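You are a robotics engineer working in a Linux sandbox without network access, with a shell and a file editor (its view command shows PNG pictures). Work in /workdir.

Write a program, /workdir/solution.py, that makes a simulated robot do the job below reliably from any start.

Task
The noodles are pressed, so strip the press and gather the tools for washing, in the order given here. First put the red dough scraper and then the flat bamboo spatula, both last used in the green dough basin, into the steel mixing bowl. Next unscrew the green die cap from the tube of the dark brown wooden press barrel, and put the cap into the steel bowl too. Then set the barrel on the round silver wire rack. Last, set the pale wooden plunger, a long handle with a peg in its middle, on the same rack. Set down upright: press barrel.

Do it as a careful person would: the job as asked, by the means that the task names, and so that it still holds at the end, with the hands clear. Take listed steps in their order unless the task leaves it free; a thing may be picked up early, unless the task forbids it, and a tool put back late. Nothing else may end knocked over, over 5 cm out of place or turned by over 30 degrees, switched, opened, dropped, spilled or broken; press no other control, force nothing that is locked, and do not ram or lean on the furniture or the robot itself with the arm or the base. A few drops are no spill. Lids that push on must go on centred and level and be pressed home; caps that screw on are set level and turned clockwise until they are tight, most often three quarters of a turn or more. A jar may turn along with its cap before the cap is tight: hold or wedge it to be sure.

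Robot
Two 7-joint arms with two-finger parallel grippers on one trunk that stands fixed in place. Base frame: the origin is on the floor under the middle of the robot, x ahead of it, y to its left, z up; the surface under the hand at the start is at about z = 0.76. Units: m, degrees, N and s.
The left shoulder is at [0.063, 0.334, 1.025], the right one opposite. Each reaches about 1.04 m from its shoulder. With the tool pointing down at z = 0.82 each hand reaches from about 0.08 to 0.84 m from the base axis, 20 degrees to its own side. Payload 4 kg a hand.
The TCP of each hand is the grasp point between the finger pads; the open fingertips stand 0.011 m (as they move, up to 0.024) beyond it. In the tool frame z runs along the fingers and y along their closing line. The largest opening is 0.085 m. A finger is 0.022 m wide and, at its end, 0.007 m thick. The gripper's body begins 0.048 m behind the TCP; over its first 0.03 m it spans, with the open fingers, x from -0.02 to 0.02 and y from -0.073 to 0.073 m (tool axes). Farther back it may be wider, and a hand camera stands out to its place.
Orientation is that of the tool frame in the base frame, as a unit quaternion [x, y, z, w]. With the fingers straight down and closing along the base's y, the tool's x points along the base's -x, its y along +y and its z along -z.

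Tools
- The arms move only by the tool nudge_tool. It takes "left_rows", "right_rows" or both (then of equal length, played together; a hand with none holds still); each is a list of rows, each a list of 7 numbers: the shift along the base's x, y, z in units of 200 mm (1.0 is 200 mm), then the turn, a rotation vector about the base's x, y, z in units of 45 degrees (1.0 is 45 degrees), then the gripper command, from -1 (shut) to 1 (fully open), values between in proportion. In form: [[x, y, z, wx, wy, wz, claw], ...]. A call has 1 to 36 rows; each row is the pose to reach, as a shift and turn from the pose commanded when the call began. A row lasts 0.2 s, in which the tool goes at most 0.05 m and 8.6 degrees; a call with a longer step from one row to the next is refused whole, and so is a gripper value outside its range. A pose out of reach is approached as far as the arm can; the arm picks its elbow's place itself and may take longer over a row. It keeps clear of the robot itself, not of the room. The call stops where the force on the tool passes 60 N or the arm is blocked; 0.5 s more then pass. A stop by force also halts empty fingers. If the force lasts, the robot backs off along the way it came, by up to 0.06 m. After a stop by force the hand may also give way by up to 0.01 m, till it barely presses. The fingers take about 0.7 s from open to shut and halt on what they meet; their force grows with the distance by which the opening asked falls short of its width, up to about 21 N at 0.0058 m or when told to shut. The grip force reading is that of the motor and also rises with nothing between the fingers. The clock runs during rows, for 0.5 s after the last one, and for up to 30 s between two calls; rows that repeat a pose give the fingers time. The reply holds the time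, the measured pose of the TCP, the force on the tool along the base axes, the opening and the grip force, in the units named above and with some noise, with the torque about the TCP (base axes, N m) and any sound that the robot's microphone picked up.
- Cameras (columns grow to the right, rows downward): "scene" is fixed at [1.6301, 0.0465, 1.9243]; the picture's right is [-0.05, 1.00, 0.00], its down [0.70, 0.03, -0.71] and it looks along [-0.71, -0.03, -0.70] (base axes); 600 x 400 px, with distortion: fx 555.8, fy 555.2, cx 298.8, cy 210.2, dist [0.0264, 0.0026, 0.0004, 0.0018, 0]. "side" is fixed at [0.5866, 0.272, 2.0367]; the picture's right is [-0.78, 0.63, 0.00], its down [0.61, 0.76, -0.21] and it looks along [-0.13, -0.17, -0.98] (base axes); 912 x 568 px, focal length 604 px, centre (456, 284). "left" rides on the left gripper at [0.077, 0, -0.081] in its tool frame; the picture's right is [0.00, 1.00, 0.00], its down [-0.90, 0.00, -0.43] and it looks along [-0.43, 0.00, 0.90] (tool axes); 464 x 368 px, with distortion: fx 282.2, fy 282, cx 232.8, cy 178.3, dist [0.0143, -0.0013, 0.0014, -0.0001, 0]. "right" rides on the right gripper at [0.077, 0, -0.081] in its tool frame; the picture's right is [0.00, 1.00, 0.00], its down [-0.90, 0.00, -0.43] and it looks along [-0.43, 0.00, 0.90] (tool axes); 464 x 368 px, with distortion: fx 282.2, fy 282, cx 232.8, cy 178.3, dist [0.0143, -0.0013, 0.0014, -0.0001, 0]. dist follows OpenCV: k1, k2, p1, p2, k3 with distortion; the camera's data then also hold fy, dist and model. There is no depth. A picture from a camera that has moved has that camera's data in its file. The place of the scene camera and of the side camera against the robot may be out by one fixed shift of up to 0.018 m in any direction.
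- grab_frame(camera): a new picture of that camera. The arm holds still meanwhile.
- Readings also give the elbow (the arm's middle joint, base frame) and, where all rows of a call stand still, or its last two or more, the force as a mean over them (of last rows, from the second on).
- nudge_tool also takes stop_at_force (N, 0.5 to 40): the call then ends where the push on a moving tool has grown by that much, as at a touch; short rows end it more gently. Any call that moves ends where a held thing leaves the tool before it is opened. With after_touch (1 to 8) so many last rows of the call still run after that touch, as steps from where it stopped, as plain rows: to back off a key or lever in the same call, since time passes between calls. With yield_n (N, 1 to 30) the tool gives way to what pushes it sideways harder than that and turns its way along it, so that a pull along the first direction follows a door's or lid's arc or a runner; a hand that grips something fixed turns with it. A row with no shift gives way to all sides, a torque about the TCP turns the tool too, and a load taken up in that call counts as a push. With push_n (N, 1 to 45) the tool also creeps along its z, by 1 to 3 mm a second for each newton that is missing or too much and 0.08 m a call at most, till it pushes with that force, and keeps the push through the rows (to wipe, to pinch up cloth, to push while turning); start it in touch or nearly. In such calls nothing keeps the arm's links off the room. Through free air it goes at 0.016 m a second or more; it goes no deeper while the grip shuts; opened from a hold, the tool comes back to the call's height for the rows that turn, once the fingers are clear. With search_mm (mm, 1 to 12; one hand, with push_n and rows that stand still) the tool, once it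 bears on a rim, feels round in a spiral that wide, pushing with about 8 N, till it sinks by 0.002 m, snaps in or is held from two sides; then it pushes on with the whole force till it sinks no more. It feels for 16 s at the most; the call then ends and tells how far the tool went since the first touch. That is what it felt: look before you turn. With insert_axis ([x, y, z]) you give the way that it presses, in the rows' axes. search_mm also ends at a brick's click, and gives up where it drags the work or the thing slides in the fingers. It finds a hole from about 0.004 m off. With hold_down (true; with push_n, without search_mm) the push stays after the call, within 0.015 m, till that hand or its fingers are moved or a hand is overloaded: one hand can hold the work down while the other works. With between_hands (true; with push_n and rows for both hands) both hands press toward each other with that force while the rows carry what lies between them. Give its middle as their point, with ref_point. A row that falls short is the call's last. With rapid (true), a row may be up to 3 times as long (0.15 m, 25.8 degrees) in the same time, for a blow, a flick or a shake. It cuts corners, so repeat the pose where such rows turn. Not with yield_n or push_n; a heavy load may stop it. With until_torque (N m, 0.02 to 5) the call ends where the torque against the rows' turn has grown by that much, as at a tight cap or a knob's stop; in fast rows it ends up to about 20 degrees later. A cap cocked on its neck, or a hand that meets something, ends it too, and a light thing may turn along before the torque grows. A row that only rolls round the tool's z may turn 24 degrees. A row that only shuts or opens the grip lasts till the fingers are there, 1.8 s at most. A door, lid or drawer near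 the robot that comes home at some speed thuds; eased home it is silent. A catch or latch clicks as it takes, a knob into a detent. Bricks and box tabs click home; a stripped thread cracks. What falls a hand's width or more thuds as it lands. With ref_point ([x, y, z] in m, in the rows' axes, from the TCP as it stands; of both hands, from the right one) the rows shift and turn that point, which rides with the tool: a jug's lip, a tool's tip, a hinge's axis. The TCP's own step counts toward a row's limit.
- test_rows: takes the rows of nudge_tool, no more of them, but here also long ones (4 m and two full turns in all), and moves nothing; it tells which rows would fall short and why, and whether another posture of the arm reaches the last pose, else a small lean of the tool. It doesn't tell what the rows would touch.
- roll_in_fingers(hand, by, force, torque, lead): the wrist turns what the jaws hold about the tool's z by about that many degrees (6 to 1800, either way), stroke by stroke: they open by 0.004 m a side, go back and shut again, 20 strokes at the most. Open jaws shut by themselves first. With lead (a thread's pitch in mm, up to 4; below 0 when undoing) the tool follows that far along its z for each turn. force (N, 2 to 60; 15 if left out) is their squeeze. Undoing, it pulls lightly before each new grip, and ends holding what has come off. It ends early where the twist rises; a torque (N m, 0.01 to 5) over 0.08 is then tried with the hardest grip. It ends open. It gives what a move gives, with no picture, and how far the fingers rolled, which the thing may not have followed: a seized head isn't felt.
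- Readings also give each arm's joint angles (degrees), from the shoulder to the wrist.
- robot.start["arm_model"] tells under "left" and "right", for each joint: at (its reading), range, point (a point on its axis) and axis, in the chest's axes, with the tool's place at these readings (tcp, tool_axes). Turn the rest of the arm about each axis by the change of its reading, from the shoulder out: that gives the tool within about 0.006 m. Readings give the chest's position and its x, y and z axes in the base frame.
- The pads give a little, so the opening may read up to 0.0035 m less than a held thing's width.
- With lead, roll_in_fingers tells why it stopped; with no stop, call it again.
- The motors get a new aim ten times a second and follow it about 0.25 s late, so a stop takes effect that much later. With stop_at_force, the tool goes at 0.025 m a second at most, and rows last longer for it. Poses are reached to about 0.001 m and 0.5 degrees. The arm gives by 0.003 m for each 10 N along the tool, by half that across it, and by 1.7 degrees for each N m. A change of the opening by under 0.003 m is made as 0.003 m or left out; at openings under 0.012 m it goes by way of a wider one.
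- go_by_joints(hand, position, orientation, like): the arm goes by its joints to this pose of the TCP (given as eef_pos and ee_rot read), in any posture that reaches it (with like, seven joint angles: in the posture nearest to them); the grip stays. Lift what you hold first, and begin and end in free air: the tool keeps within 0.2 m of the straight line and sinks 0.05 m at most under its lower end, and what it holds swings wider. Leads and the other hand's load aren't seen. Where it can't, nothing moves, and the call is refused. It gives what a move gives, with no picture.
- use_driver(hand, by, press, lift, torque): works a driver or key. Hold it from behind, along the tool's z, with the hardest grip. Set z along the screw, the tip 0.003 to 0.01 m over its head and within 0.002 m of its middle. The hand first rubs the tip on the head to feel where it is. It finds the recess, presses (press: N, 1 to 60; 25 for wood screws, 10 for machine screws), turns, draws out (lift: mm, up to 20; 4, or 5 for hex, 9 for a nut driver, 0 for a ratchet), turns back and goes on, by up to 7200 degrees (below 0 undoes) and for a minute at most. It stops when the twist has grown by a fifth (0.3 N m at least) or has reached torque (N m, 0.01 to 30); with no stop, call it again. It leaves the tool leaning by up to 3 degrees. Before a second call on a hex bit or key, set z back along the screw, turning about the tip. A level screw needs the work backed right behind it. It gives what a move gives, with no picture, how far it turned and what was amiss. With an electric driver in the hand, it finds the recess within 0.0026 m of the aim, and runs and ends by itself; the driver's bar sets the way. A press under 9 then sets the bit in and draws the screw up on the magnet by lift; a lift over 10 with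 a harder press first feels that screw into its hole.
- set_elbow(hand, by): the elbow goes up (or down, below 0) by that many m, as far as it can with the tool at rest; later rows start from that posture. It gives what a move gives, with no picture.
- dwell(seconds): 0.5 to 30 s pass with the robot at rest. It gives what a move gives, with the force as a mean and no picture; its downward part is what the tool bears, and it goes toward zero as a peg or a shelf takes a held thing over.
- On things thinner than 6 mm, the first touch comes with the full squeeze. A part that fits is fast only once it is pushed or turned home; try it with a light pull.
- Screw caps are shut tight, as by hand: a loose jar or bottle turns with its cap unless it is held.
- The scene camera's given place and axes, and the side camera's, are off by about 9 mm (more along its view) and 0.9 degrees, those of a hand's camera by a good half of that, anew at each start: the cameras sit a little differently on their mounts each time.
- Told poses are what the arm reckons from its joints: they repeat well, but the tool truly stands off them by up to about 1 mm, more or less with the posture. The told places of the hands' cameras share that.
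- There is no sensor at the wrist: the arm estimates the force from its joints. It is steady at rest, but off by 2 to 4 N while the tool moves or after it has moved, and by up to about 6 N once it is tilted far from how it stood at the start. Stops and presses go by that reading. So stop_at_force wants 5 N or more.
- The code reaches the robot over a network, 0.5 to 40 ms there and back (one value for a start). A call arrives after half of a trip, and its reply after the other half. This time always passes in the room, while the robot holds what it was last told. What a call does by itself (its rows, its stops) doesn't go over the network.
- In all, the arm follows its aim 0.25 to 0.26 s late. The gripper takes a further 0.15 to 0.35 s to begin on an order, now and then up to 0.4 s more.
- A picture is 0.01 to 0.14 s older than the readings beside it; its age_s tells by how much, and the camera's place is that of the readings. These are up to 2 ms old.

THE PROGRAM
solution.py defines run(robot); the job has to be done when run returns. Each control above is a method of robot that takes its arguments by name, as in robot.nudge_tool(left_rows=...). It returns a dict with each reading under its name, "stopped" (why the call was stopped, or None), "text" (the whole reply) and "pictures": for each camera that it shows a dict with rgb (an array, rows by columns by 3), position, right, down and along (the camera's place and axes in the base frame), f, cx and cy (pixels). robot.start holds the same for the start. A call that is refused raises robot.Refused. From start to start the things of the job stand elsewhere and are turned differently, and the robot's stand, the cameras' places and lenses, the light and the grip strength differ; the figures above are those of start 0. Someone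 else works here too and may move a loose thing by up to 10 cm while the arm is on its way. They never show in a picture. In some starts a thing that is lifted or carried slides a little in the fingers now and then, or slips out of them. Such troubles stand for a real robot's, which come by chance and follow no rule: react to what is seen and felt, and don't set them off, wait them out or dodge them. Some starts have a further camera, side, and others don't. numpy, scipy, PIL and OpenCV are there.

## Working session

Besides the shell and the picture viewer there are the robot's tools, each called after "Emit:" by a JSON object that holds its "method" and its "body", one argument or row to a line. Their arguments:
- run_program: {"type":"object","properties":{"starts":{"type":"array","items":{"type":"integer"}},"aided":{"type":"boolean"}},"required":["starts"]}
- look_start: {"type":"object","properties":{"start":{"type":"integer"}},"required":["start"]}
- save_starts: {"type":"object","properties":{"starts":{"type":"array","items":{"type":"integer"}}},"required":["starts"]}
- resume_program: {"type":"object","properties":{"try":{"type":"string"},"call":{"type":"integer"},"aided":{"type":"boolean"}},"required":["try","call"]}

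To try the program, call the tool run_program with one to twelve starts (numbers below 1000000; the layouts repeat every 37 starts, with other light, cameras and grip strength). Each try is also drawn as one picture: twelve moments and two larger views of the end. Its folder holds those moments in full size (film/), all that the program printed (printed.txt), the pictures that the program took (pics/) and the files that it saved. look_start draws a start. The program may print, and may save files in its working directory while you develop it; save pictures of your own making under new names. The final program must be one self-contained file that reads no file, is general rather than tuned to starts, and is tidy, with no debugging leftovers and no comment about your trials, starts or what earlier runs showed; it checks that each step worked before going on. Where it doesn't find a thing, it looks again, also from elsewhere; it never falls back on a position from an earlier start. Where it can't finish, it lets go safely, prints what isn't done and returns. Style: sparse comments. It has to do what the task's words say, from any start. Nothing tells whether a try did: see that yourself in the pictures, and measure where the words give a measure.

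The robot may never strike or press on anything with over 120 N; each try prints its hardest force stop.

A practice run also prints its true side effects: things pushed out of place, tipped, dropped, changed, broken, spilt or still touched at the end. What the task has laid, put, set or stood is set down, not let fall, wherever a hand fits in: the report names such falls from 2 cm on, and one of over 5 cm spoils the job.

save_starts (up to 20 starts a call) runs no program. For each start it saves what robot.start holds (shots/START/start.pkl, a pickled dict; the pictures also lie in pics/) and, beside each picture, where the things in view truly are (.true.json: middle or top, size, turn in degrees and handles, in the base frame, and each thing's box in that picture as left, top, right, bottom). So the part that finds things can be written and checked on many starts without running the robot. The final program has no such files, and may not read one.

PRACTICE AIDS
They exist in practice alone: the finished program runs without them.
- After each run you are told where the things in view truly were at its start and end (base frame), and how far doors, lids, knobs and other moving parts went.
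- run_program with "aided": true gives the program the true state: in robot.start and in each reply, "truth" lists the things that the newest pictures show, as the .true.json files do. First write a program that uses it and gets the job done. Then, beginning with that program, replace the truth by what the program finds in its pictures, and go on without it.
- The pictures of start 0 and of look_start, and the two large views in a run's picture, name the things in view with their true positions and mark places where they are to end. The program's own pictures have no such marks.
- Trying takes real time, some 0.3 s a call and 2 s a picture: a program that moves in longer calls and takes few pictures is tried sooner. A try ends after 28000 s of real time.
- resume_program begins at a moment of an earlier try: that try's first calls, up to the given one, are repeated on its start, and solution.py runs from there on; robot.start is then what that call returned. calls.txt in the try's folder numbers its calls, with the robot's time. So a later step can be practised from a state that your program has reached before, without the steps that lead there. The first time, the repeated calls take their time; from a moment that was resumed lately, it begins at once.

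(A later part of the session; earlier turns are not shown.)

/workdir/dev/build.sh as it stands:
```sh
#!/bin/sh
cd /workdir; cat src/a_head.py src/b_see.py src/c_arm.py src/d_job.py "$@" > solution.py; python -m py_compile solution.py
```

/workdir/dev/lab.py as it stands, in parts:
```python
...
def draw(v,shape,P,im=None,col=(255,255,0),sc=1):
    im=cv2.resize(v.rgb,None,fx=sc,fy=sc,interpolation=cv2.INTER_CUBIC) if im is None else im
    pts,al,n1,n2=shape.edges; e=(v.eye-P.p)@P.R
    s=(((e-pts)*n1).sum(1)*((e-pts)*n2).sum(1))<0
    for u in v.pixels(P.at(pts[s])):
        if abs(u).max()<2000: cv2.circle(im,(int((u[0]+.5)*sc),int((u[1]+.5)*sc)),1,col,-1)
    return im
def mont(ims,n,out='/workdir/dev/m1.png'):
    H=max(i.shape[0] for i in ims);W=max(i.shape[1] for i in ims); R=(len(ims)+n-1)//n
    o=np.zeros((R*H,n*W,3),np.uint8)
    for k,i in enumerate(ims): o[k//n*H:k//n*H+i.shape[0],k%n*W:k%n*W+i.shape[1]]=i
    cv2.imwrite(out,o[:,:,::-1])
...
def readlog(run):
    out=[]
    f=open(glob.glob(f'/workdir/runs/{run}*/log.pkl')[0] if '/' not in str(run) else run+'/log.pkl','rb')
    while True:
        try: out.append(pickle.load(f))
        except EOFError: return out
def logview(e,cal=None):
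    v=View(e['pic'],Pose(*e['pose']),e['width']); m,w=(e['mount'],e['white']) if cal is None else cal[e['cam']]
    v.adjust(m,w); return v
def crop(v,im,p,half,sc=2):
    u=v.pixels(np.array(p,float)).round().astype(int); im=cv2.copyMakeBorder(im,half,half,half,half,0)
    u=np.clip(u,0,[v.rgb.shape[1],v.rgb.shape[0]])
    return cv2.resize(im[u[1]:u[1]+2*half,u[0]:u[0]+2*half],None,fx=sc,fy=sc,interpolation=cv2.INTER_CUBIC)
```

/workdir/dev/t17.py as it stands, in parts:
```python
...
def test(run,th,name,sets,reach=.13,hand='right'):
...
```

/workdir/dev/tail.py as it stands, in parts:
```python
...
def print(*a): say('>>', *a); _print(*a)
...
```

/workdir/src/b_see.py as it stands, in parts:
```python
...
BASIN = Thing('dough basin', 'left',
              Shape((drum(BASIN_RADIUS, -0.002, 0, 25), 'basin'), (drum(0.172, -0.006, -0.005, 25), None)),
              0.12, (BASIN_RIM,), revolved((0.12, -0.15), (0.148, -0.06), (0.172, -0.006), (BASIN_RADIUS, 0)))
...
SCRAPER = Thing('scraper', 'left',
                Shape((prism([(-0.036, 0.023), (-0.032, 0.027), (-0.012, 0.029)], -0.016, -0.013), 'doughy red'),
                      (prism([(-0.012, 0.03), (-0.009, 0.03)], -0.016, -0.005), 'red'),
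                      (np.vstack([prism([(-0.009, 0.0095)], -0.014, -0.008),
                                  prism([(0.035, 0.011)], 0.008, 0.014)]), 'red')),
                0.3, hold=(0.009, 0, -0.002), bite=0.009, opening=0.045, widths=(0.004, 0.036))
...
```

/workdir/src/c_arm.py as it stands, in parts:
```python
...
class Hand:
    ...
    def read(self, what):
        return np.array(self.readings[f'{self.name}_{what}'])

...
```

```bash
cd /workdir; sed -n 300,560p src/d_job.py; cat dev/tail.py dev/drop.py; cat dev/t17.py; cat dev/lab.py
```

```text
        def possible(target):
            goal = target.times(to_tool)
            return (self.fits(hand, [goal, goal.shifted(UP * 0.06)], obstacles, 0.02, hand.load.opening)
                    and self.bulk(hand, goal)[:, 2].min() > floor - 0.001 and suits(target))

        twist = hand.split(hand.pose)[2]
        options = [(cost + abs(hand.split(target.times(to_tool))[2] - twist) / 2000, target)
                   for cost, target in targets]
        self.set_down(hand, cheapest(options, possible, f'stand the {hand.load.name}').times(to_tool), 0.025)

    def table_spots(self, hand):
        """Spots between the bowl and the rack at which a thing can be taken from above, with their distances."""
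        now, bowl = hand.pose.at(hand.load_pose.p), self.places[BOWL].p
        spots = [level(now, TABLE) + [0.05 * i, 0.05 * j, 0] for i in range(-9, 7) for j in range(-6, 9)]
        return [(apart(spot, now), spot) for spot in spots
                if spot[0] > bowl[0] and -0.55 < spot[1] - bowl[1] < -0.12 and apart(spot, hand.shoulder) < 0.64]

    def stand_on_table(self, hand, suits=lambda target: True):
        yaw = hand.pose.times(hand.load_pose).yaw
        self.stand(hand, [(distance, upright(spot, yaw + more)) for distance, spot in self.table_spots(hand)
                          for more in range(0, 360, 15)], TABLE, suits)

    def lay_on_table(self, hand):
        """Lay a toppled thing down again with its top toward the arm, from where it can be stood up."""
        R, targets = self.places[hand.load].R, []
        height = -(hand.load.shape.corners @ R.T)[:, 2].min()
        for (distance, spot), aside in itertools.product(self.table_spots(hand), range(-45, 46, 15)):
            spin = hand.azimuth(spot) + 180 + aside - bearing(R[:, 2])
            targets.append((distance + abs(aside) / 300, Pose(spot + height * UP, rz(spin) @ R)))
        self.stand(hand, targets, TABLE)

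    def put_on_rack(self, hand):
        """Side by side, as near the middle as may be; the barrel leaves the plunger a place within reach."""
        rack, targets = self.places[RACK].p, []
        for i, j, yaw in itertools.product(range(-5, 6), range(-5, 6), range(0, 360, 20)):
            target = upright(rack + [0.02 * i, 0.02 * j, 0], yaw)
            offset = apart(target.p, rack)
            if offset > 0.105:
                continue
            if hand.load is BARREL:
                beside = target.at([(0, 0.11, 0), (0, -0.11, 0)])
                costs = np.maximum(offset, apart(beside, rack)) + np.maximum(apart(beside, hand.shoulder) - 0.62, 0)
                targets.append((10 * costs.min() - apart(target.p, self.places[PLUNGER].p) / 2, target))
            else:
                beside = self.places[BARREL]
                crowding = max(0.11 - apart(target.p, beside.p), 0)
                targets.append((10 * offset + 20 * crowding + abs(wrap(2 * (yaw - beside.yaw))) / 400, target))
        self.stand(hand, targets, RACK_TOP)

    def place_in_bowl(self, hand):
        """The tool's pose at which its load meets the bowl: long tools on the far side, the cap clear of them."""
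        thing, bowl = hand.load, self.places[BOWL].p
        along = bearing(self.places[BASIN].p - bowl)

        def overlap(points):
            radius = apart(points, bowl)
            return (np.interp(radius, *BOWL_WALL.T) - points[:, 2])[radius < BOWL_RADIUS + 0.02].max()

        if thing is CAP:
            places = [(bowl + 0.033 * heading(yaw), tool(yaw)) for yaw in range(0, 360, 15)]
        else:
            places = [(bowl + 0.018 * heading(along - 90), tool(along + flip, lean))
                      for flip in (0, 180) for lean in (0, 15, -15, 30, -30)]
        options, twist = [], hand.split(hand.pose)[2]
        for middle, R in places:
            pose = Pose(middle - R @ hand.load_pose.p, R)
            pose = pose.shifted(UP * overlap(pose.times(hand.load_pose).at(thing.shape.corners)))
            pose = pose.shifted(UP * max(overlap(pose.at(gripper_points(round(1000 * thing.opening)))), 0))
            cost = pose.at(hand.load_pose.p)[2] + (pose.R[2, 2] + 1) / 10 + abs(hand.split(pose)[2] - twist) / 50000
            if thing is CAP:
                for other, weight in ((SCRAPER, 0.5), (SPATULA, 1)):
                    cost -= weight * apart(self.places[other].at(other.shape.points), middle).min()
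            options.append((cost, pose))
        return cheapest(options, lambda pose: all(hand.reaches(pose.at_height(z)) for z in (pose.p[2], 1.0)),
                        'reach into the bowl')

    def put_in_bowl(self, hand):
        bowl, pose = self.places[BOWL].p, self.place_in_bowl(hand)
        self.go(hand, pose.at_height(1.0))
        if not self.unmoved(BOWL, [hand.view()]):
            self.locate(BOWL, hand=hand)
            raise Setback('the bowl has moved')
        pose = pose.shifted(self.places[BOWL].p - bowl)
        hand.move(pose.at_height(0.95))
        hand.move(pose.at_height(max(pose.p[2] + 0.03, 0.86)))
        hand.touch(pose, 0.02)
        self.release(hand)
        self.withdraw(hand)

    # The cap

    def steadying_grip(self, barrel, spare=0.0):
        """Where the left hand can hold a wing while the right one works on the cap, or None."""
        above = Pose(barrel.at(CAP_SEAT.p), tool(self.right.azimuth(barrel.p) + 180))
        q = self.right.posture(above)
        if q is None or barrel.tilt > 8:
            return None
        right_arm, obstacles = cKDTree(self.right.chain.links(q)), self.obstacles(BARREL)
        for yaw in sorted((barrel.yaw, barrel.yaw + 180), key=lambda yaw: -heading(yaw)[1]):
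            tips = Pose(barrel.p + 0.11 * heading(yaw) + 0.007 * UP, tool(yaw + 180, -25))
            grip = back(tips, fingertip(0.03))
            way = [grip.shifted(UP * z) for z in (0, 0.05, 0.1, 0.2)]
            if self.fits(self.left, way, obstacles, 0.015 + spare, 0.06):
                if right_arm.query(self.left.chain.links(self.left.posture(grip)))[0].min() > 0.17 + spare:
                    return grip
        return None

    def is_capped(self, barrel):
        seat = barrel.times(CAP_SEAT)
        pose, score = CAP.shape.slide(self.views, seat, 0.005)
        return score > CAP.least and apart(pose.p, seat.p) < 0.012

    def unscrew(self):
        left, right, barrel = self.left, self.right, self.places[BARREL]
        self.places.pop(CAP, None)
        grip = self.steadying_grip(barrel)
        if grip is None:
            self.pick(right, BARREL)
            return
        facing = tool(right.azimuth(barrel.p) + 180)
        self.go(right, Pose(level(barrel.p + [0.02, -0.12, 0], 1.1), facing))
        right.grip(0.062)
        left.grip(0.06)
        self.go(left, grip.shifted(UP * 0.105))
        if not self.unmoved(BARREL, [right.view()]) or apart(self.places[BARREL].p, barrel.p) > 0.007:
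            raise Setback('the barrel has moved')
        self.close_on(left, grip)
        if not 0.02 < left.width < 0.04:
            raise Setback("the fingers missed the barrel's wing")
        seat = barrel.times(CAP_SEAT)
        self.go(right, Pose(seat.p + 0.07 * UP, facing))
        cap, score = CAP.shape.slide([right.view()], seat, 0.02)
        if score < CAP.least or apart(cap.p, seat.p) > 0.012:
            raise Setback('the cap is not where it was')
        work = Pose(cap.p + 0.016 * UP, facing)
        right.move(work.shifted(UP * 0.035))
        if right.touch(work):
            raise Setback('the fingers met something on their way to the cap')
        right.claw = -1.0
        stopped = right.command('roll_in_fingers', hand='right', by=-900, force=40, torque=1.5, lead=-3)
        if 'come off' not in (stopped or '') or not right.holds(CAP):
            raise Setback('the cap has not come off')
        right.load, right.load_pose = CAP, Pose(np.array([0, 0, 0.016]), tool(0))
        self.places[CAP] = cap
        if right.move(right.pose.shifted(UP * 0.025), step=0.005, stop_at_force=12):
            self.release(right)
            raise Setback('the cap still holds on')
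        right.move(Pose(right.pose.p + [0, -0.03, 0.05], facing))
        right.straighten()
        left.grip(0.06)
        self.park(left)

    # Each step does one round of work and returns True once it sees that its part is done.

    def at_rest(self, hand, thing):
        """False, once, for a thing that fell into its place and can be taken up to be set down properly."""
        if thing in self.fallen:
            self.fallen.remove(thing)
            with contextlib.suppress(Setback):
                self.choose_grip(hand, thing)
                return False
        return True

    def tool_to_bowl(self, thing):
        hand = self.left
        self.park(self.right)
        if not hand.load:
            if self.in_bowl(self.locate(thing, self.places[BASIN].p)) and self.at_rest(hand, thing):
                return True
            self.pick(hand, thing)
        self.put_in_bowl(hand)

    def cap_to_bowl(self):
        hand = self.right
        self.park(self.left)
        if not hand.load:
            if CAP not in self.places and self.is_capped(self.locate(BARREL)):
                self.unscrew()
            else:
                cap = self.locate(CAP, self.places[BARREL].p)
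                if self.in_bowl(cap) and self.at_rest(hand, CAP):
                    return True
                if np.linalg.norm(cap.p - self.places[BARREL].at(CAP_SEAT.p)) < 0.012:
                    self.locate(BARREL)
                    self.unscrew()
                else:
                    self.pick(hand, CAP)
        if hand.load is BARREL:
            self.stand_on_table(hand, lambda target: self.steadying_grip(target, 0.015) is not None)
        else:
            self.put_in_bowl(hand)

    def part_to_rack(self, thing):
        hand = self.right
        if not hand.load:
            if apart(self.places[thing].p, self.places[RACK].p) > RACK_RADIUS:
                self.locate(RACK)
            if self.on_rack(self.locate(thing)) and self.at_rest(hand, thing):
                return True
            self.pick(hand, thing)
        askew = angle_between(hand.load_pose.R[:, 2], -UP)
        if askew > 80 and self.places[thing].tilt > 60:
            self.lay_on_table(hand)
        elif askew > 35:
            self.stand_on_table(hand)
        else:
            self.put_on_rack(hand)

    def repeat(self, step):
        for _ in range(12):
            try:
                if step():
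                    return
            except (Setback, self.robot.Refused) as setback:
                print(f'Trying again: {setback}')
                self.recover()
        raise Trouble('it failed too often')

    def recover(self):
        """Open whatever holds nothing that is being carried, and lift both hands clear."""
        for hand in (self.right, self.left):
            if hand.load and not hand.holds(hand.load):
                thing = hand.load
                self.release(hand)
                self.places[thing] = self.places[thing].at_height(RACK_TOP)
                self.fallen.add(thing)
            elif not hand.load and hand.claw < -0.9:
                hand.grip(min(0.085, max(0.045, hand.width + 0.025)))
            with contextlib.suppress(Setback, self.robot.Refused):
                self.withdraw(hand)

    def finish(self):
        """Set down whatever is still held and take the hands out of the way."""
        self.recover()
        for hand in (self.right, self.left):
            with contextlib.suppress(Trouble, self.robot.Refused):
                if hand.load:
                    hand.touch(hand.pose.at_height(TABLE))
                    self.release(hand)
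                self.park(hand)


def run(robot):
    job = Job(robot)
    steps = [('look over the table', job.survey),
             ('put the scraper into the bowl', lambda: job.tool_to_bowl(SCRAPER)),
             ('put the spatula into the bowl', lambda: job.tool_to_bowl(SPATULA)),
             ('unscrew the cap and put it into the bowl', job.cap_to_bowl),
             ('set the barrel on the rack', lambda: job.part_to_rack(BARREL)),
             ('set the plunger on the rack', lambda: job.part_to_rack(PLUNGER))]
    try:
        while steps:
            job.repeat(steps[0][1])
            steps.pop(0)
        print('All done.')
    except Trouble as trouble:
        print(f'Stopped: {trouble}. Not done: ' + '; '.join(name for name, _ in steps) + '.')
    finally:
        job.finish()


# ---- development only ----
import pickle, time, traceback
NAMES = {'scraper': 'dough scraper', 'spatula': 'bamboo spatula', 'barrel': 'noodle press barrel', 'plunger': 'noodle press plunger', 'die cap': 'die cap', 'steel bowl': 'steel mixing bowl', 'rack': 'steaming rack', 'dough basin': 'dough basin'}
MID = {'barrel': 0.047, 'plunger': 0.057, 'steel bowl': -0.063, 'rack': -0.024, 'dough basin': -0.076}
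def _truth(st):
    tr = st.get('truth')
    if isinstance(tr, dict): tr = tr.get('things', tr)
    return {t['name']: t for t in tr or [] if 'centre' in t and t['name'] in NAMES.values()}
class Spy:
    def __init__(s, robot):
        s.r = robot; s.start = robot.start; s.Refused = robot.Refused; s.T = _truth(robot.start); s.n = 0; s.st = robot.start; s.tag = ''; s.fresh = {}
    def __getattr__(s, k):
        def call(**kw):
            s.n += 1
            st = getattr(s.r, k)(**kw)
            if 'left_eef_pos' in st: s.st = st
            for n, t in _truth(st).items():
                o = s.T.get(n)
                if o and (np.linalg.norm(np.array(o['centre']) - t['centre']) > 0.004 or (n != 'die cap' and abs(wrap(o.get('yaw', 0) - t.get('yaw', 0))) > 4)):
                    held = [h.load.name for h in JOB[0].hands.values() if h.load] if JOB else []
                    if not any(NAMES[x] == n or (x == 'barrel' and n == 'die cap') for x in held): say('~ moved', n.split()[-1], o['centre'], o.get('yaw'), '->', t['centre'], t.get('yaw'), t.get('tilt'))
                s.T[n] = t
            if st['stopped'] and not (kw.get('stop_at_force') and 'force' in st['stopped']) and 'come off' not in st['stopped']: say('!! stopped', k, st['stopped'][:110])
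            for l in st['text'].split('\n'):
                if l.startswith(('sound', 'heard')): say('!!', l[:100])
            return st
        return call
JOB, SPY = [], []
_print = print
def say(*a):
    with open('debug.txt', 'a') as f: _print('[%d %.0fs]' % (SPY[0].n, SPY[0].st['t']), *a, file=f)
def print(*a): say('>>', *a); _print(*a)
def err(thing, pose):
    t = SPY[0].T.get(NAMES[thing.name])
    out = 'at %s yaw %.0f tilt %.0f' % (pose.p.round(3), pose.yaw, pose.tilt)
    if t:
        out += ' | err %s' % ((pose.at([0, 0, MID.get(thing.name, 0)]) - t['centre']) * 1000).round().astype(int)
        if thing.hold and thing is not CAP: out += ' yaw %.0f' % (wrap(2 * (pose.yaw - t['yaw'])) / 2)
        if t.get('tilt'): out += ' tilt %s' % t['tilt']
    return out
def patch(cls, name):
    def deco(f):
        old = cls.__dict__[name]; static = isinstance(old, staticmethod); old = old.__func__ if static else old
        new = lambda *a, **k: f(old, *a, **k)
        setattr(cls, name, staticmethod(new) if static else new)
    return deco
@patch(Job, '__init__')
def _(old, self, robot): old(self, robot); JOB.append(self)
@patch(Hand, 'view')
def _(old, self):
    pic = self.robot.grab_frame(camera=self.name)['pictures'][self.name]
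    v = View(pic, self.pose, self.width); v.adjust(self.mount, self.white); v.n = SPY[0].n
    pickle.dump(dict(n=v.n, cam=self.name, pic={k: x for k, x in pic.items()}, pose=tuple(self.pose), width=self.width, mount=self.mount, white=self.white, truth=dict(SPY[0].T), tag=[f.name for f in traceback.extract_stack()[-6:-2]]), open('log.pkl', 'ab'))
    return v
@patch(Job, 'survey')
def _(old, self):
    r = old(self)
    pickle.dump({h.name: (h.mount, h.white) for h in self.hands.values()}, open('cal.pkl', 'wb'))
    for t, p in self.places.items(): say('survey', t.name, err(t, p))
    return r
@patch(Job, 'recognise')
def _(old, thing, views, spot, reach):
    pose, q = old(thing, views, spot, reach); say('see', thing.name, 'q %.2f' % q, err(thing, pose)); return pose, q
@patch(Job, 'unmoved')
def _(old, self, thing, views):
    p = self.places[thing]; last = []
    f = thing.shape.slide
    thing.shape.slide = lambda *a: (last.append(f(*a)), last[-1])[1]
    r = old(self, thing, views); del thing.shape.slide
    if not r or thing.hold: say('  check' if r else '  CHECK FAILED', thing.name, 'q %.2f' % last[0][1], 'diff %.0f' % (1000 * thing.shape.difference(p, last[0][0])), err(thing, last[0][0]).split('|')[-1])
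    return r
@patch(Hand, 'touch')
def _(old, self, goal, slack=0.0):
    r = old(self, goal, slack)
    if r or slack: say('  touch' if r else '  NO TOUCH', 'z %.4f goal %.4f' % (self.pose.p[2], goal.p[2]), 'F', self.read('force'), 'w %.4f' % self.width)
    return r
@patch(Hand, 'jump')
def _(old, self, goal):
    old(self, goal)
    if self.white is not None: say('!! jump', self.name, goal.p.round(2), self.read('joint angles').round())
@patch(Hand, 'straighten')
def _(old, self):
    n = SPY[0].n; q = self.read('joint angles').round(); old(self)
    if SPY[0].n > n: say('  elbow', self.name, q, self.read('joint angles').round())
@patch(Hand, 'move')
def _(old, self, goal, *a, **k):
    p0 = self.pose.p
    try: return old(self, goal, *a, **k)
    except FellShort:
        m = goal.inverse().times(self.pose)
        say('!! short', self.name, p0.round(3), '->', goal.p.round(3), 'miss', ((self.pose.p - goal.p) * 1000).round(), '%.1f deg' % np.degrees(Rotation.from_matrix(m.R).magnitude()), self.read('joint angles').round(), [l[:200] for l in SPY[0].st['text'].split('\n') if 'short' in l or 'reach' in l])
        raise
@patch(Job, 'close_on')
def _(old, hand, grip):
    old(hand, grip); say('  shut', hand.name, 'z %.4f slant %.0f w %.4f' % (hand.pose.p[2], angle_between(grip.R[:, 2], -UP), hand.width), hand.read('joint angles').round().astype(int), 'off', min(((np.array(t['centre']) - hand.pose.p) @ hand.pose.R * 1000 for t in SPY[0].T.values()), key=np.linalg.norm, default=np.zeros(3)).round())
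_run = run
def run(robot):
    SPY.append(Spy(robot)); t = time.time()
    try: _run(SPY[0])
    except Exception: print('!!', traceback.format_exc()[-900:])
    print('calls', SPY[0].n, 'end; cpu %.0f s' % time.process_time())


# ---- drop tests ----
DROPS = {'scraper': 1, 'spatula': 1, 'die cap': 1, 'barrel': 1, 'plunger': 1}
RNG = []
@patch(Hand, 'command')
def _(old, self, control, **kw):
    if not RNG: RNG.append(np.random.default_rng(int(abs(sum(self.readings['left_eef_pos']) + self.robot.start['pictures']['left']['f']) * 1e5) + SALT))
    rows = kw.get(self.name + '_rows')
    if self.load and rows and DROPS.get(self.load.name) and math.hypot(*rows[-1][:2]) > 0.6:
        DROPS[self.load.name] -= 1
        k = RNG[0].integers(0, max(1, len(rows) - 2))
        rows = [r[:6] + [r[6] if i < k else self.load.opening / 0.0425 - 1] for i, r in enumerate(rows[:k + 4])]
        old(self, control, **{self.name + '_rows': rows})
        old(self, 'dwell', seconds=1)
        old(self, control, **{self.name + '_rows': [[0] * 6 + [-1]]})
        say('!! DROP', self.load.name, 'row', k, 'tcp', self.pose.p.round(3))
        return 'the held thing left the tool'
    return old(self, control, **kw)
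@patch(Job, 'repeat')
def _(old, self, step):
    try: old(self, step)
    except Trouble as e:
        print('STEP FAILED', e); self.finish()
SALT = 0
exec(open('/workdir/solution.py').read()); src=open('/workdir/dev/lab.py').read().replace("for f in ('a_head','b_see'): exec(open(f'/workdir/src/{f}.py').read())",""); exec(src)
class Rb: pass
r=Rb(); r.start=pickle.load(open(f'shots/0/start.pkl','rb'))
MID={BARREL:.047,PLUNGER:.057}
def test(run,th,name,sets,reach=.13,hand='right'):
    by={e['n']:e for e in readlog(run)}
    for ns in sets:
        V=[logview(by[n]) for n in ns]; T=by[ns[-1]]['truth']; t=T[name]; t0=time.time()
        P,q=Job.recognise(th,V,np.array(t['centre'])+[.02,.02,0],reach)
        J=Job(r); J.places={th:P}
        for o,n,z in ((BOWL,'steel mixing bowl',.885),(BASIN,'dough basin',.911),(RACK,'steaming rack',.81)): J.places[o]=upright(level(T[n]['centre'],z))
        h=J.hands[hand]; t1=time.time()
        try: g=J.choose_grip(h,th); gs='slant %.0f askew %.0f cam %.2f'%(angle_between(g.R[:,2],-UP),angle_between(g.R[:,2],-P.R[:,2]),g.R[2,0])
        except Setback as e: gs='no grip'
        print(run[-7:],th.name,ns,'q %.2f'%q,((P.at([0,0,MID.get(th,0)])-t['centre'])*1000).round(),'tilt %.0f'%P.tilt,t.get('tilt'),gs,'%.1fs %.1fs'%(t1-t0,time.time()-t1))
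    return J,P
if __name__=='__main__':
    test('runs/012_start7',BARREL,'noodle press barrel',[(185,187),(193,195)],.2)
    test('runs/012_start3',BARREL,'noodle press barrel',[(239,241),(249,251),(253,255),(257,259),(265,267)])
    test('runs/012_start12',PLUNGER,'noodle press plunger',[(256,258),(260,262),(272,274),(284,286),(288,290),(304,306),(320,322)])
    test('runs/012_start10',CAP,'die cap',[(209,211,213),(215,217),(223,225),(227,229,231)])
    test('runs/012_start21',CAP,'die cap',[(283,285),(287,289,291)])
import pickle,glob,json,time,sys
for f in ('a_head','b_see'): exec(open(f'/workdir/src/{f}.py').read())
np.set_printoptions(precision=3,suppress=True,linewidth=200)
def hand_of(pic):
    A=np.array([pic['right'],pic['down'],pic['along']]).T
    T=np.array([[0,1,0],[-.9026,0,-.4305],[-.4305,0,.9026]]).T
    R=Rotation.from_matrix(A@T.T).as_matrix()
    return Pose(np.array(pic['position'])-R@[.077,0,-.081],R)
def view_of(e):
    v=View(e['pic'],hand_of(e['pic']),e['width']); v.adjust(e['mount'],np.float32(e['white'])); return v
CAPPED=BARREL
NAMES={'scraper':'dough scraper','spatula':'bamboo spatula','capped':'noodle press barrel','barrel':'noodle press barrel','plunger':'noodle press plunger','cap':'die cap','bowl':'steel mixing bowl','rack':'steaming rack','basin':'dough basin'}
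def true_pose(T,k):
    t=T[NAMES[k]]; p=np.array(t['centre'],float); R=rz(t['yaw'])
    if k in('capped','barrel'): p[2]-=.047
    if k=='plunger': p[2]-=.057
    if k=='bowl': p[2]=.885
    if k=='rack': p[2]=.81
    if k=='basin': p[2]=.911
    return Pose(p,R)
def has(e,k):
    T=e['truth']
    if NAMES[k] not in e['seen']: return False
    if k in('capped','barrel'):
        on=np.linalg.norm(np.array(T['die cap']['centre'])-T['noodle press barrel']['centre'])<.05
        return on==(k=='capped')
    return True
def load(): return pickle.load(open('/workdir/dev/D.pkl','rb'))
def draw(v,shape,P,im=None,col=(255,255,0),sc=1):
    im=cv2.resize(v.rgb,None,fx=sc,fy=sc,interpolation=cv2.INTER_CUBIC) if im is None else im
    pts,al,n1,n2=shape.edges; e=(v.eye-P.p)@P.R
    s=(((e-pts)*n1).sum(1)*((e-pts)*n2).sum(1))<0
    for u in v.pixels(P.at(pts[s])):
        if abs(u).max()<2000: cv2.circle(im,(int((u[0]+.5)*sc),int((u[1]+.5)*sc)),1,col,-1)
    return im
def mont(ims,n,out='/workdir/dev/m1.png'):
    H=max(i.shape[0] for i in ims);W=max(i.shape[1] for i in ims); R=(len(ims)+n-1)//n
    o=np.zeros((R*H,n*W,3),np.uint8)
    for k,i in enumerate(ims): o[k//n*H:k//n*H+i.shape[0],k%n*W:k%n*W+i.shape[1]]=i
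    cv2.imwrite(out,o[:,:,::-1])
def grey(m): return cv2.cvtColor(np.clip(m*127+128,0,255).astype(np.uint8),cv2.COLOR_GRAY2RGB)
def readlog(run):
    out=[]
    f=open(glob.glob(f'/workdir/runs/{run}*/log.pkl')[0] if '/' not in str(run) else run+'/log.pkl','rb')
    while True:
        try: out.append(pickle.load(f))
        except EOFError: return out
def logview(e,cal=None):
    v=View(e['pic'],Pose(*e['pose']),e['width']); m,w=(e['mount'],e['white']) if cal is None else cal[e['cam']]
    v.adjust(m,w); return v
def crop(v,im,p,half,sc=2):
    u=v.pixels(np.array(p,float)).round().astype(int); im=cv2.copyMakeBorder(im,half,half,half,half,0)
    u=np.clip(u,0,[v.rgb.shape[1],v.rgb.shape[0]])
    return cv2.resize(im[u[1]:u[1]+2*half,u[0]:u[0]+2*half],None,fx=sc,fy=sc,interpolation=cv2.INTER_CUBIC)
```

```bash
cd /workdir; dev/build.sh dev/tail.py dev/drop.py; echo ok; ls runs | tail -30; nproc
```

```text
ok
008_start4
008_start5
008_start8
009_start0
010_start11
010_start14
010_start26
010_start32
010_start34
010_start35
011_start10
011_start12
011_start13
011_start16
011_start18
011_start21
011_start24
011_start29
011_start30
011_start32
011_start5
011_start8
012_start10
012_start12
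012_start17
012_start20
012_start21
012_start27
012_start3
012_start7
2
```

Emit:
{"method": "run_program", "body": {
  "starts": [21,10,12,3,7,17],
  "aided": true
}}

```text
start 21: the program ran to its end; ended at 556 s after 351 calls; force stops 0; side effects: none; picture: runs/013_start21/film.png
truly, at the start (base frame, m): dough scraper middle [0.53, 0.488, 0.86], turned -142.0 degrees; steel mixing bowl middle [0.44, 0.1, 0.822], turned -90.0 degrees; bamboo spatula middle [0.357, 0.411, 0.855], turned 99.0 degrees; noodle press barrel middle [0.618, -0.163, 0.807], turned -156.0 degrees; die cap middle [0.618, -0.163, 0.851], turned -156.0 degrees; steaming rack top [0.653, -0.539, 0.81], turned 7.0 degrees; noodle press plunger middle [0.908, -0.046, 0.817], turned -36.0 degrees; dough basin middle [0.45, 0.443, 0.835], turned -90.0 degrees; cassava dough middle [0.447, 0.436, 0.809]; steaming rack middle [0.653, -0.539, 0.786], turned 7.0 degrees
truly, at the end (base frame, m): dough scraper middle [0.427, 0.084, 0.773], turned 67.0 degrees; steel mixing bowl middle [0.438, 0.107, 0.822], turned -97.0 degrees; bamboo spatula middle [0.452, 0.102, 0.809], turned -92.0 degrees; noodle press barrel middle [0.692, -0.502, 0.857], turned 140.0 degrees; die cap middle [0.404, 0.116, 0.77], turned 86.0 degrees; steaming rack top [0.653, -0.539, 0.81], turned 7.0 degrees; noodle press plunger middle [0.611, -0.58, 0.867], turned -40.0 degrees; dough basin middle [0.45, 0.443, 0.835], turned -90.0 degrees; cassava dough middle [0.446, 0.436, 0.809]; steaming rack middle [0.653, -0.539, 0.786], turned 7.0 degrees
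Trying again: the scraper slipped out
Trying again: the spatula slipped out
Trying again: the die cap slipped out
Trying again: the fingers missed the barrel
Trying again: the barrel slipped out
Trying again: the plunger slipped out
All done.
calls 351 end; cpu 58 s

start 10: the program ran to its end; ended at 507 s after 313 calls; force stops 0; side effects: none; picture: runs/013_start10/film.png
truly, at the start (base frame, m): dough scraper middle [0.58, 0.438, 0.86], turned -142.0 degrees; steel mixing bowl middle [0.49, 0.05, 0.822], turned -90.0 degrees; bamboo spatula middle [0.407, 0.361, 0.855], turned 99.0 degrees; noodle press barrel middle [0.638, -0.171, 0.807], turned -174.0 degrees; die cap middle [0.638, -0.171, 0.851], turned -174.0 degrees; steaming rack top [0.641, -0.519, 0.81], turned -178.0 degrees; noodle press plunger middle [0.928, -0.17, 0.817], turned 139.0 degrees
truly, at the end (base frame, m): dough scraper middle [0.504, 0.049, 0.773], turned 88.0 degrees; steel mixing bowl middle [0.491, 0.049, 0.822], turned -91.0 degrees; bamboo spatula middle [0.506, 0.047, 0.809], turned -93.0 degrees; noodle press barrel middle [0.643, -0.58, 0.857], turned -180.0 degrees; die cap middle [0.453, 0.057, 0.773], turned 90.0 degrees; steaming rack top [0.641, -0.519, 0.81], turned -178.0 degrees; noodle press plunger middle [0.64, -0.462, 0.867], turned 180.0 degrees; dough basin middle [0.5, 0.393, 0.835], turned -90.0 degrees; cassava dough middle [0.496, 0.387, 0.808]; steaming rack middle [0.641, -0.519, 0.786], turned -178.0 degrees
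Trying again: the scraper slipped out
Trying again: the spatula slipped out
Trying again: the die cap slipped out
Trying again: the barrel slipped out
Trying again: the plunger slipped out
All done.
calls 313 end; cpu 49 s

start 12: the program ran to its end; ended at 589 s after 347 calls; force stops 0; side effects: none; picture: runs/013_start12/film.png
truly, at the start (base frame, m): dough scraper middle [0.43, 0.488, 0.86], turned -142.0 degrees; steel mixing bowl middle [0.34, 0.1, 0.822], turned -90.0 degrees; bamboo spatula middle [0.257, 0.411, 0.855], turned 99.0 degrees; noodle press barrel middle [0.5, -0.187, 0.807], turned 8.0 degrees; die cap middle [0.5, -0.187, 0.851], turned 8.0 degrees; steaming rack top [0.555, -0.538, 0.81], turned 177.0 degrees; noodle press plunger middle [0.723, -0.133, 0.817], turned -93.0 degrees
truly, at the end (base frame, m): dough scraper middle [0.362, 0.116, 0.773], turned 106.0 degrees; steel mixing bowl middle [0.34, 0.101, 0.822], turned -91.0 degrees; bamboo spatula middle [0.339, 0.075, 0.803], turned -93.0 degrees; noodle press barrel middle [0.516, -0.579, 0.857], turned -40.0 degrees; die cap middle [0.306, 0.103, 0.77], turned 48.0 degrees; steaming rack top [0.555, -0.538, 0.81], turned 177.0 degrees; noodle press plunger middle [0.593, -0.498, 0.867], turned 140.0 degrees; dough basin middle [0.35, 0.443, 0.835], turned -90.0 degrees; cassava dough middle [0.346, 0.436, 0.809]; steaming rack middle [0.555, -0.538, 0.786], turned 177.0 degrees
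Trying again: the scraper slipped out
Trying again: the spatula slipped out
Trying again: the die cap slipped out
Trying again: the barrel slipped out
Trying again: the plunger slipped out
Trying again: the plunger may have moved
All done.
calls 347 end; cpu 58 s

start 3: the program ran to its end; ended at 520 s after 311 calls; force stops 0; side effects: none; picture: runs/013_start3/film.png
truly, at the start (base frame, m): dough scraper middle [0.43, 0.488, 0.86], turned -142.0 degrees; steel mixing bowl middle [0.34, 0.1, 0.822], turned -90.0 degrees; bamboo spatula middle [0.257, 0.411, 0.855], turned 99.0 degrees; noodle press barrel middle [0.529, -0.157, 0.807], turned -19.0 degrees; die cap middle [0.529, -0.157, 0.851], turned -19.0 degrees; steaming rack top [0.503, -0.531, 0.81], turned 1.0 degrees; noodle press plunger middle [0.88, -0.178, 0.817], turned -121.0 degrees; top mesh mat of the pile middle [0.635, 0.279, 0.765], its own corners [[0.518, 0.416, 0.765], [0.525, 0.167, 0.764], [0.765, 0.168, 0.764], [0.802, 0.381, 0.765]], 100% lying open; dough basin middle [0.35, 0.443, 0.835], turned -90.0 degrees
truly, at the end (base frame, m): dough scraper middle [0.359, 0.098, 0.773], turned 88.0 degrees; steel mixing bowl middle [0.34, 0.101, 0.822], turned -90.0 degrees; bamboo spatula middle [0.357, 0.093, 0.806], turned 89.0 degrees; noodle press barrel middle [0.461, -0.569, 0.857], turned -60.0 degrees; die cap middle [0.307, 0.111, 0.77], turned 84.0 degrees; steaming rack top [0.503, -0.531, 0.81], turned 1.0 degrees; noodle press plunger middle [0.543, -0.49, 0.867], turned -60.0 degrees; dough basin middle [0.35, 0.443, 0.835], turned -90.0 degrees; cassava dough middle [0.347, 0.436, 0.809]; steaming rack middle [0.503, -0.531, 0.786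], turned 1.0 degrees
Trying again: the scraper slipped out
Trying again: the spatula slipped out
Trying again: there is no way to grip the spatula
Trying again: the die cap slipped out
Trying again: the barrel slipped out
Trying again: the plunger slipped out
All done.
calls 311 end; cpu 50 s

start 7: the program ran to its end; ended at 439 s after 262 calls; force stops 0; side effects: none; picture: runs/013_start7/film.png
truly, at the start (base frame, m): dough scraper middle [0.529, 0.488, 0.86], turned -142.0 degrees; steel mixing bowl middle [0.44, 0.1, 0.822], turned -90.0 degrees; bamboo spatula middle [0.357, 0.411, 0.855], turned 99.0 degrees; noodle press barrel middle [0.5, -0.18, 0.807], turned 0.0 degrees; die cap middle [0.5, -0.18, 0.851], turned 0.0 degrees; steaming rack top [0.491, -0.459, 0.81], turned 92.0 degrees; noodle press plunger middle [0.857, -0.305, 0.817], turned 177.0 degrees; steaming rack middle [0.491, -0.459, 0.786], turned 92.0 degrees; dough basin middle [0.45, 0.443, 0.835], turned -90.0 degrees
truly, at the end (base frame, m): dough scraper middle [0.416, 0.113, 0.774], turned 85.0 degrees; steel mixing bowl middle [0.44, 0.1, 0.822], turned -90.0 degrees; bamboo spatula middle [0.472, 0.142, 0.826], turned -105.0 degrees; noodle press barrel middle [0.449, -0.496, 0.857], turned -39.0 degrees; die cap middle [0.412, 0.108, 0.779], turned -142.0 degrees; steaming rack top [0.491, -0.459, 0.81], turned 92.0 degrees; noodle press plunger middle [0.531, -0.419, 0.867], turned 140.0 degrees; dough basin middle [0.45, 0.443, 0.835], turned -90.0 degrees; cassava dough middle [0.447, 0.436, 0.809]; steaming rack middle [0.491, -0.459, 0.786], turned 92.0 degrees
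Trying again: the scraper slipped out
Trying again: the spatula slipped out
Trying again: the fingers missed the spatula
Trying again: the die cap slipped out
Trying again: the barrel slipped out
Trying again: the plunger slipped out
All done.
calls 262 end; cpu 45 s

start 17: the program ran to its end; ended at 529 s after 361 calls; force stops 0; side effects: none; picture: runs/013_start17/film.png
truly, at the start (base frame, m): dough scraper middle [0.48, 0.538, 0.86], turned -142.0 degrees; steel mixing bowl middle [0.39, 0.15, 0.822], turned -90.0 degrees; bamboo spatula middle [0.307, 0.461, 0.855], turned 99.0 degrees; noodle press barrel middle [0.559, -0.112, 0.807], turned -133.0 degrees; die cap middle [0.559, -0.112, 0.851], turned -133.0 degrees; steaming rack top [0.508, -0.491, 0.81], turned -174.0 degrees; noodle press plunger middle [0.937, -0.174, 0.817], turned 18.0 degrees; dough basin middle [0.4, 0.493, 0.835], turned -90.0 degrees; cassava dough middle [0.397, 0.486, 0.809]
truly, at the end (base frame, m): dough scraper middle [0.432, 0.368, 0.865], turned 175.0 degrees; steel mixing bowl middle [0.383, 0.159, 0.822], turned -99.0 degrees; bamboo spatula middle [0.397, 0.154, 0.808], turned -91.0 degrees; noodle press barrel middle [0.469, -0.533, 0.857], turned 140.0 degrees; die cap middle [0.352, 0.148, 0.77], turned 57.0 degrees; steaming rack top [0.508, -0.491, 0.81], turned -174.0 degrees; noodle press plunger middle [0.549, -0.451, 0.867], turned -40.0 degrees; dough basin middle [0.4, 0.493, 0.835], turned -90.0 degrees; cassava dough middle [0.397, 0.486, 0.809]; steaming rack middle [0.508, -0.491, 0.786], turned -174.0 degrees
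Trying again: the scraper slipped out
Trying again: there is no way to grip the scraper
Trying again: there is no way to grip the scraper
Trying again: there is no way to grip the scraper
Trying again: there is no way to grip the scraper
Trying again: there is no way to grip the scraper
Trying again: there is no way to grip the scraper
Trying again: there is no way to grip the scraper
Trying again: there is no way to grip the scraper
Trying again: there is no way to grip the scraper
Trying again: there is no way to grip the scraper
Trying again: there is no way to grip the scraper
STEP FAILED it failed too often
Trying again: the spatula slipped out
Trying again: the die cap slipped out
Trying again: the barrel slipped out
Trying again: the plunger slipped out
All done.
calls 361 end; cpu 56 s
```

```bash
cd /workdir; grep -v "survey" runs/013_start17/debug.txt | sed -n 1,24p | cut -c1-190; echo; grep -n -B12 -A8 "missed the barrel" runs/013_start21/debug.txt | cut -c1-190; echo; grep -n -B10 -A14 "missed the spatula" runs/013_start7/debug.txt | cut -c1-190
```

```text
[32 59s] see scraper q 0.57 at [0.48  0.536 0.862] yaw -142 tilt 2 | err [ 0 -2  2] yaw -0
[38 64s] see scraper q 0.65 at [0.481 0.537 0.862] yaw -143 tilt 3 | err [ 1 -1  2] yaw -1
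[42 68s]   check scraper q 0.68 diff 0  err [ 1 -1  2] yaw -1
[45 73s]   shut left z 0.8744 slant 0 w 0.0215 [-40  33 -22  98  15  52 -24] off [10. -1. 14.]
[49 80s] !! DROP scraper row 7 tcp [0.434 0.305 0.975]
[50 81s] >> Trying again: the scraper slipped out
[57 88s] see scraper q 0.25 at [0.427 0.366 0.85 ] yaw 78 tilt 129 | err [ -6  -2 -16] yaw 81 tilt 58
[63 92s] see scraper q 0.58 at [0.434 0.367 0.866] yaw 174 tilt 57 | err [ 1 -1  0] yaw -3 tilt 58
[63 92s] >> Trying again: there is no way to grip the scraper
[69 97s] see scraper q 0.58 at [0.434 0.367 0.866] yaw 174 tilt 57 | err [ 1 -1  0] yaw -3 tilt 58
[69 97s] >> Trying again: there is no way to grip the scraper
[75 102s] see scraper q 0.57 at [0.434 0.367 0.866] yaw 174 tilt 56 | err [ 1 -1  0] yaw -3 tilt 58
[75 102s] >> Trying again: there is no way to grip the scraper
[81 114s] !! jump left [0.45 0.37 1.04] [-6. 17. -1. 88.  0. 82.  1.]
[81 114s]   elbow left [-143.  -33. -104.   86.  -28.   92.   35.] [-6. 17. -1. 88.  0. 82.  1.]
[82 114s] see scraper q 0.58 at [0.434 0.367 0.865] yaw 174 tilt 57 | err [ 1 -1 -1] yaw -3 tilt 58
[82 114s] >> Trying again: there is no way to grip the scraper
[88 118s] see scraper q 0.58 at [0.434 0.367 0.864] yaw 174 tilt 56 | err [ 1 -1 -2] yaw -3 tilt 58
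[88 118s] >> Trying again: there is no way to grip the scraper
[94 123s] see scraper q 0.57 at [0.434 0.367 0.865] yaw 174 tilt 57 | err [ 1 -1 -1] yaw -3 tilt 58
[94 123s] >> Trying again: there is no way to grip the scraper
[100 127s] see scraper q 0.58 at [0.434 0.367 0.865] yaw 174 tilt 56 | err [ 1 -1 -1] yaw -3 tilt 58
[100 127s] >> Trying again: there is no way to grip the scraper
[106 131s] see scraper q 0.58 at [0.434 0.367 0.865] yaw 174 tilt 56 | err [ 1 -1 -1] yaw -3 tilt 58

53-[216 347s]   check die cap q 0.33 diff 8  err [ 0 -2  2]
54-[219 353s]   shut right z 0.7874 slant 15 w 0.0444 [ 32  54  13  72 -27  64 -47] off [-1. -1. 22.]
55-[226 365s]   touch z 0.7977 goal 0.8012 F [-0.3 -0.1  1. ] w 0.0444
56-[227 366s] ~ moved cap [0.404, 0.116, 0.775] 89.0 -> [0.404, 0.116, 0.77] 86.0 0
57-[235 374s] see die cap q 0.79 at [0.405 0.114 0.77 ] yaw -45 tilt 161 | err [ 1 -2  0]
58-[237 380s] see rack q 0.53 at [ 0.65 -0.54  0.81] yaw 57 tilt 0 | err [-3 -1  0]
59-[241 385s] see barrel q 0.54 at [ 0.615 -0.165  0.76 ] yaw 174 tilt 0 | err [-3 -2  0] yaw -1
60-[244 390s] ~ moved barrel [0.618, -0.163, 0.807] 175.0 -> [0.592, -0.144, 0.807] 174.0 0
61-[245 390s] ~ moved barrel [0.592, -0.144, 0.807] 174.0 -> [0.589, -0.141, 0.807] 174.0 0
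62-[245 390s]   check barrel q 0.46 diff 15  err [ 15 -14   0] yaw 1
63-[246 392s] ~ moved barrel [0.589, -0.141, 0.807] 174.0 -> [0.561, -0.121, 0.807] 172.0 0
64-[248 396s]   shut right z 0.8507 slant 0 w 0.0000 [ 34  48  32  75 -26  64  -4] off [-46. -29.  44.]
65:[248 396s] >> Trying again: the fingers missed the barrel
66-[253 403s] see rack q 0.51 at [ 0.65  -0.539  0.81 ] yaw 56 tilt 0 | err [-3  0  0]
67-[257 410s] see barrel q 0.56 at [ 0.558 -0.122  0.76 ] yaw 172 tilt 0 | err [-3 -1  0] yaw -0
68-[261 417s]   check barrel q 0.48 diff 0  err [-3 -1  0] yaw 0
69-[264 423s]   shut right z 0.8511 slant 0 w 0.0380 [ 40  44  31  83 -25  59 -11] off [ 3.  0. 44.]
70-[268 429s] !! DROP barrel row 1 tcp [ 0.613 -0.279  0.931]
71-[269 431s] >> Trying again: the barrel slipped out
72-[274 436s] see rack q 0.54 at [ 0.65 -0.54  0.81] yaw 56 tilt 0 | err [-3 -1  0]
73-[278 440s] see barrel q 0.48 at [ 0.583 -0.191  0.76 ] yaw 167 tilt 0 | err [-2 -1  0] yaw -0

16-[71 108s]   check spatula q 0.45 diff 1  err [ 1  0 -1] yaw 0 tilt 7
17-[73 112s]   touch z 0.8747 goal 0.8698 F [ 0.7 -1.8 -0.8] w 0.0399
18-[75 114s]   shut left z 0.8755 slant 0 w 0.0208 [-30  17 -18 125   8  39 -92] off [ 1. -1. 21.]
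19-[77 120s] ~ moved scraper [0.437, 0.133, 0.777] 58.0 -> [0.416, 0.113, 0.774] 86.0 26
20-[79 123s] !! DROP spatula row 15 tcp [0.437 0.164 0.993]
21-[80 124s] >> Trying again: the spatula slipped out
22-[87 130s] see spatula q 0.29 at [0.468 0.137 0.843] yaw -109 tilt 24 | err [-4 -5 17] yaw -4 tilt 42
23-[90 137s]   elbow left [-15.  42. -72.  90.  41.  78.  45.] [  7.  26. -27.  91.  12.  66.  70.]
24-[92 138s]   check spatula q 0.46 diff 8  err [ -2 -10  17] yaw -1 tilt 42
25-[95 143s]   shut left z 0.8588 slant 0 w 0.0000 [ 10  35 -24 100  18  49  65] off [-9.  2. 33.]
26:[95 143s] >> Trying again: the fingers missed the spatula
27-[104 154s] see spatula q 0.26 at [0.472 0.132 0.853] yaw -103 tilt 4 | err [  0 -10  27] yaw 2 tilt 42
28-[109 163s] see barrel q 0.52 at [ 0.501 -0.18   0.76 ] yaw -180 tilt 0 | err [1 0 0] yaw 0
29-[115 177s]   check barrel q 0.57 diff 2  err [3 0 0] yaw 0
30-[117 185s]   shut left z 0.7886 slant 25 w 0.0288 [ 53  55 -30  84  63  56  67] off [-116.    0.   33.]
31-[123 219s] ~ moved cap [0.5, -0.181, 0.851] 1.0 -> [0.5, -0.182, 0.859] 30.0 0
32-[131 246s] !! heard: thud
33-[133 250s] !! DROP die cap row 3 tcp [ 0.436 -0.001  0.986]
34-[134 252s] >> Trying again: the die cap slipped out
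35-[142 261s] see die cap q 0.52 at [ 0.452 -0.048  0.765] yaw 124 tilt 6 | err [ 0  1 -1]
36-[147 272s]   check die cap q 0.44 diff 2  err [ 0  0 -1]
37-[150 278s]   shut right z 0.7872 slant 30 w 0.0443 [ 22  52   6  85 -34  65 -37] off [-0. -0. 24.]
38-[157 289s]   touch z 0.8132 goal 0.8087 F [-0.4  0.8 -0.7] w 0.0443
39-[158 290s] ~ moved cap [0.407, 0.101, 0.788] -138.0 -> [0.412, 0.108, 0.779] -142.0 3
40-[166 297s] see die cap q 0.69 at [0.414 0.109 0.78 ] yaw 103 tilt 157 | err [2 1 1] tilt 3
```

```bash
cd /workdir; cat > dev/t18.py <<'E'
__name__='x'
exec(open('/workdir/dev/t17.py').read())
L=readlog('runs/013_start17'); by={e['n']:e for e in L}
print([n for n in by if 50<n<70])
J,P=test('runs/013_start17',SCRAPER,'dough scraper',[(59,61,63)],hand='left')
ims=[]
for n in (59,61,63):
    v=logview(by[n]); ims.append(crop(v,draw(v,SCRAPER.shape,P),P.p,70,3))
mont(ims,3)
print(P.p,P.R); print(J.places[BASIN].p)
E
python dev/t18.py
```

```text
Traceback (most recent call last):
  File "/workdir/dev/t18.py", line 4, in <module>
    print([n for n in by if 50<n<70])
    ~~~~~^^^^^^^^^^^^^^^^^^^^^^^^^^^^
  File "<string>", line 1259, in print
  File "<string>", line 1258, in say
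IndexError: list index out of range
```

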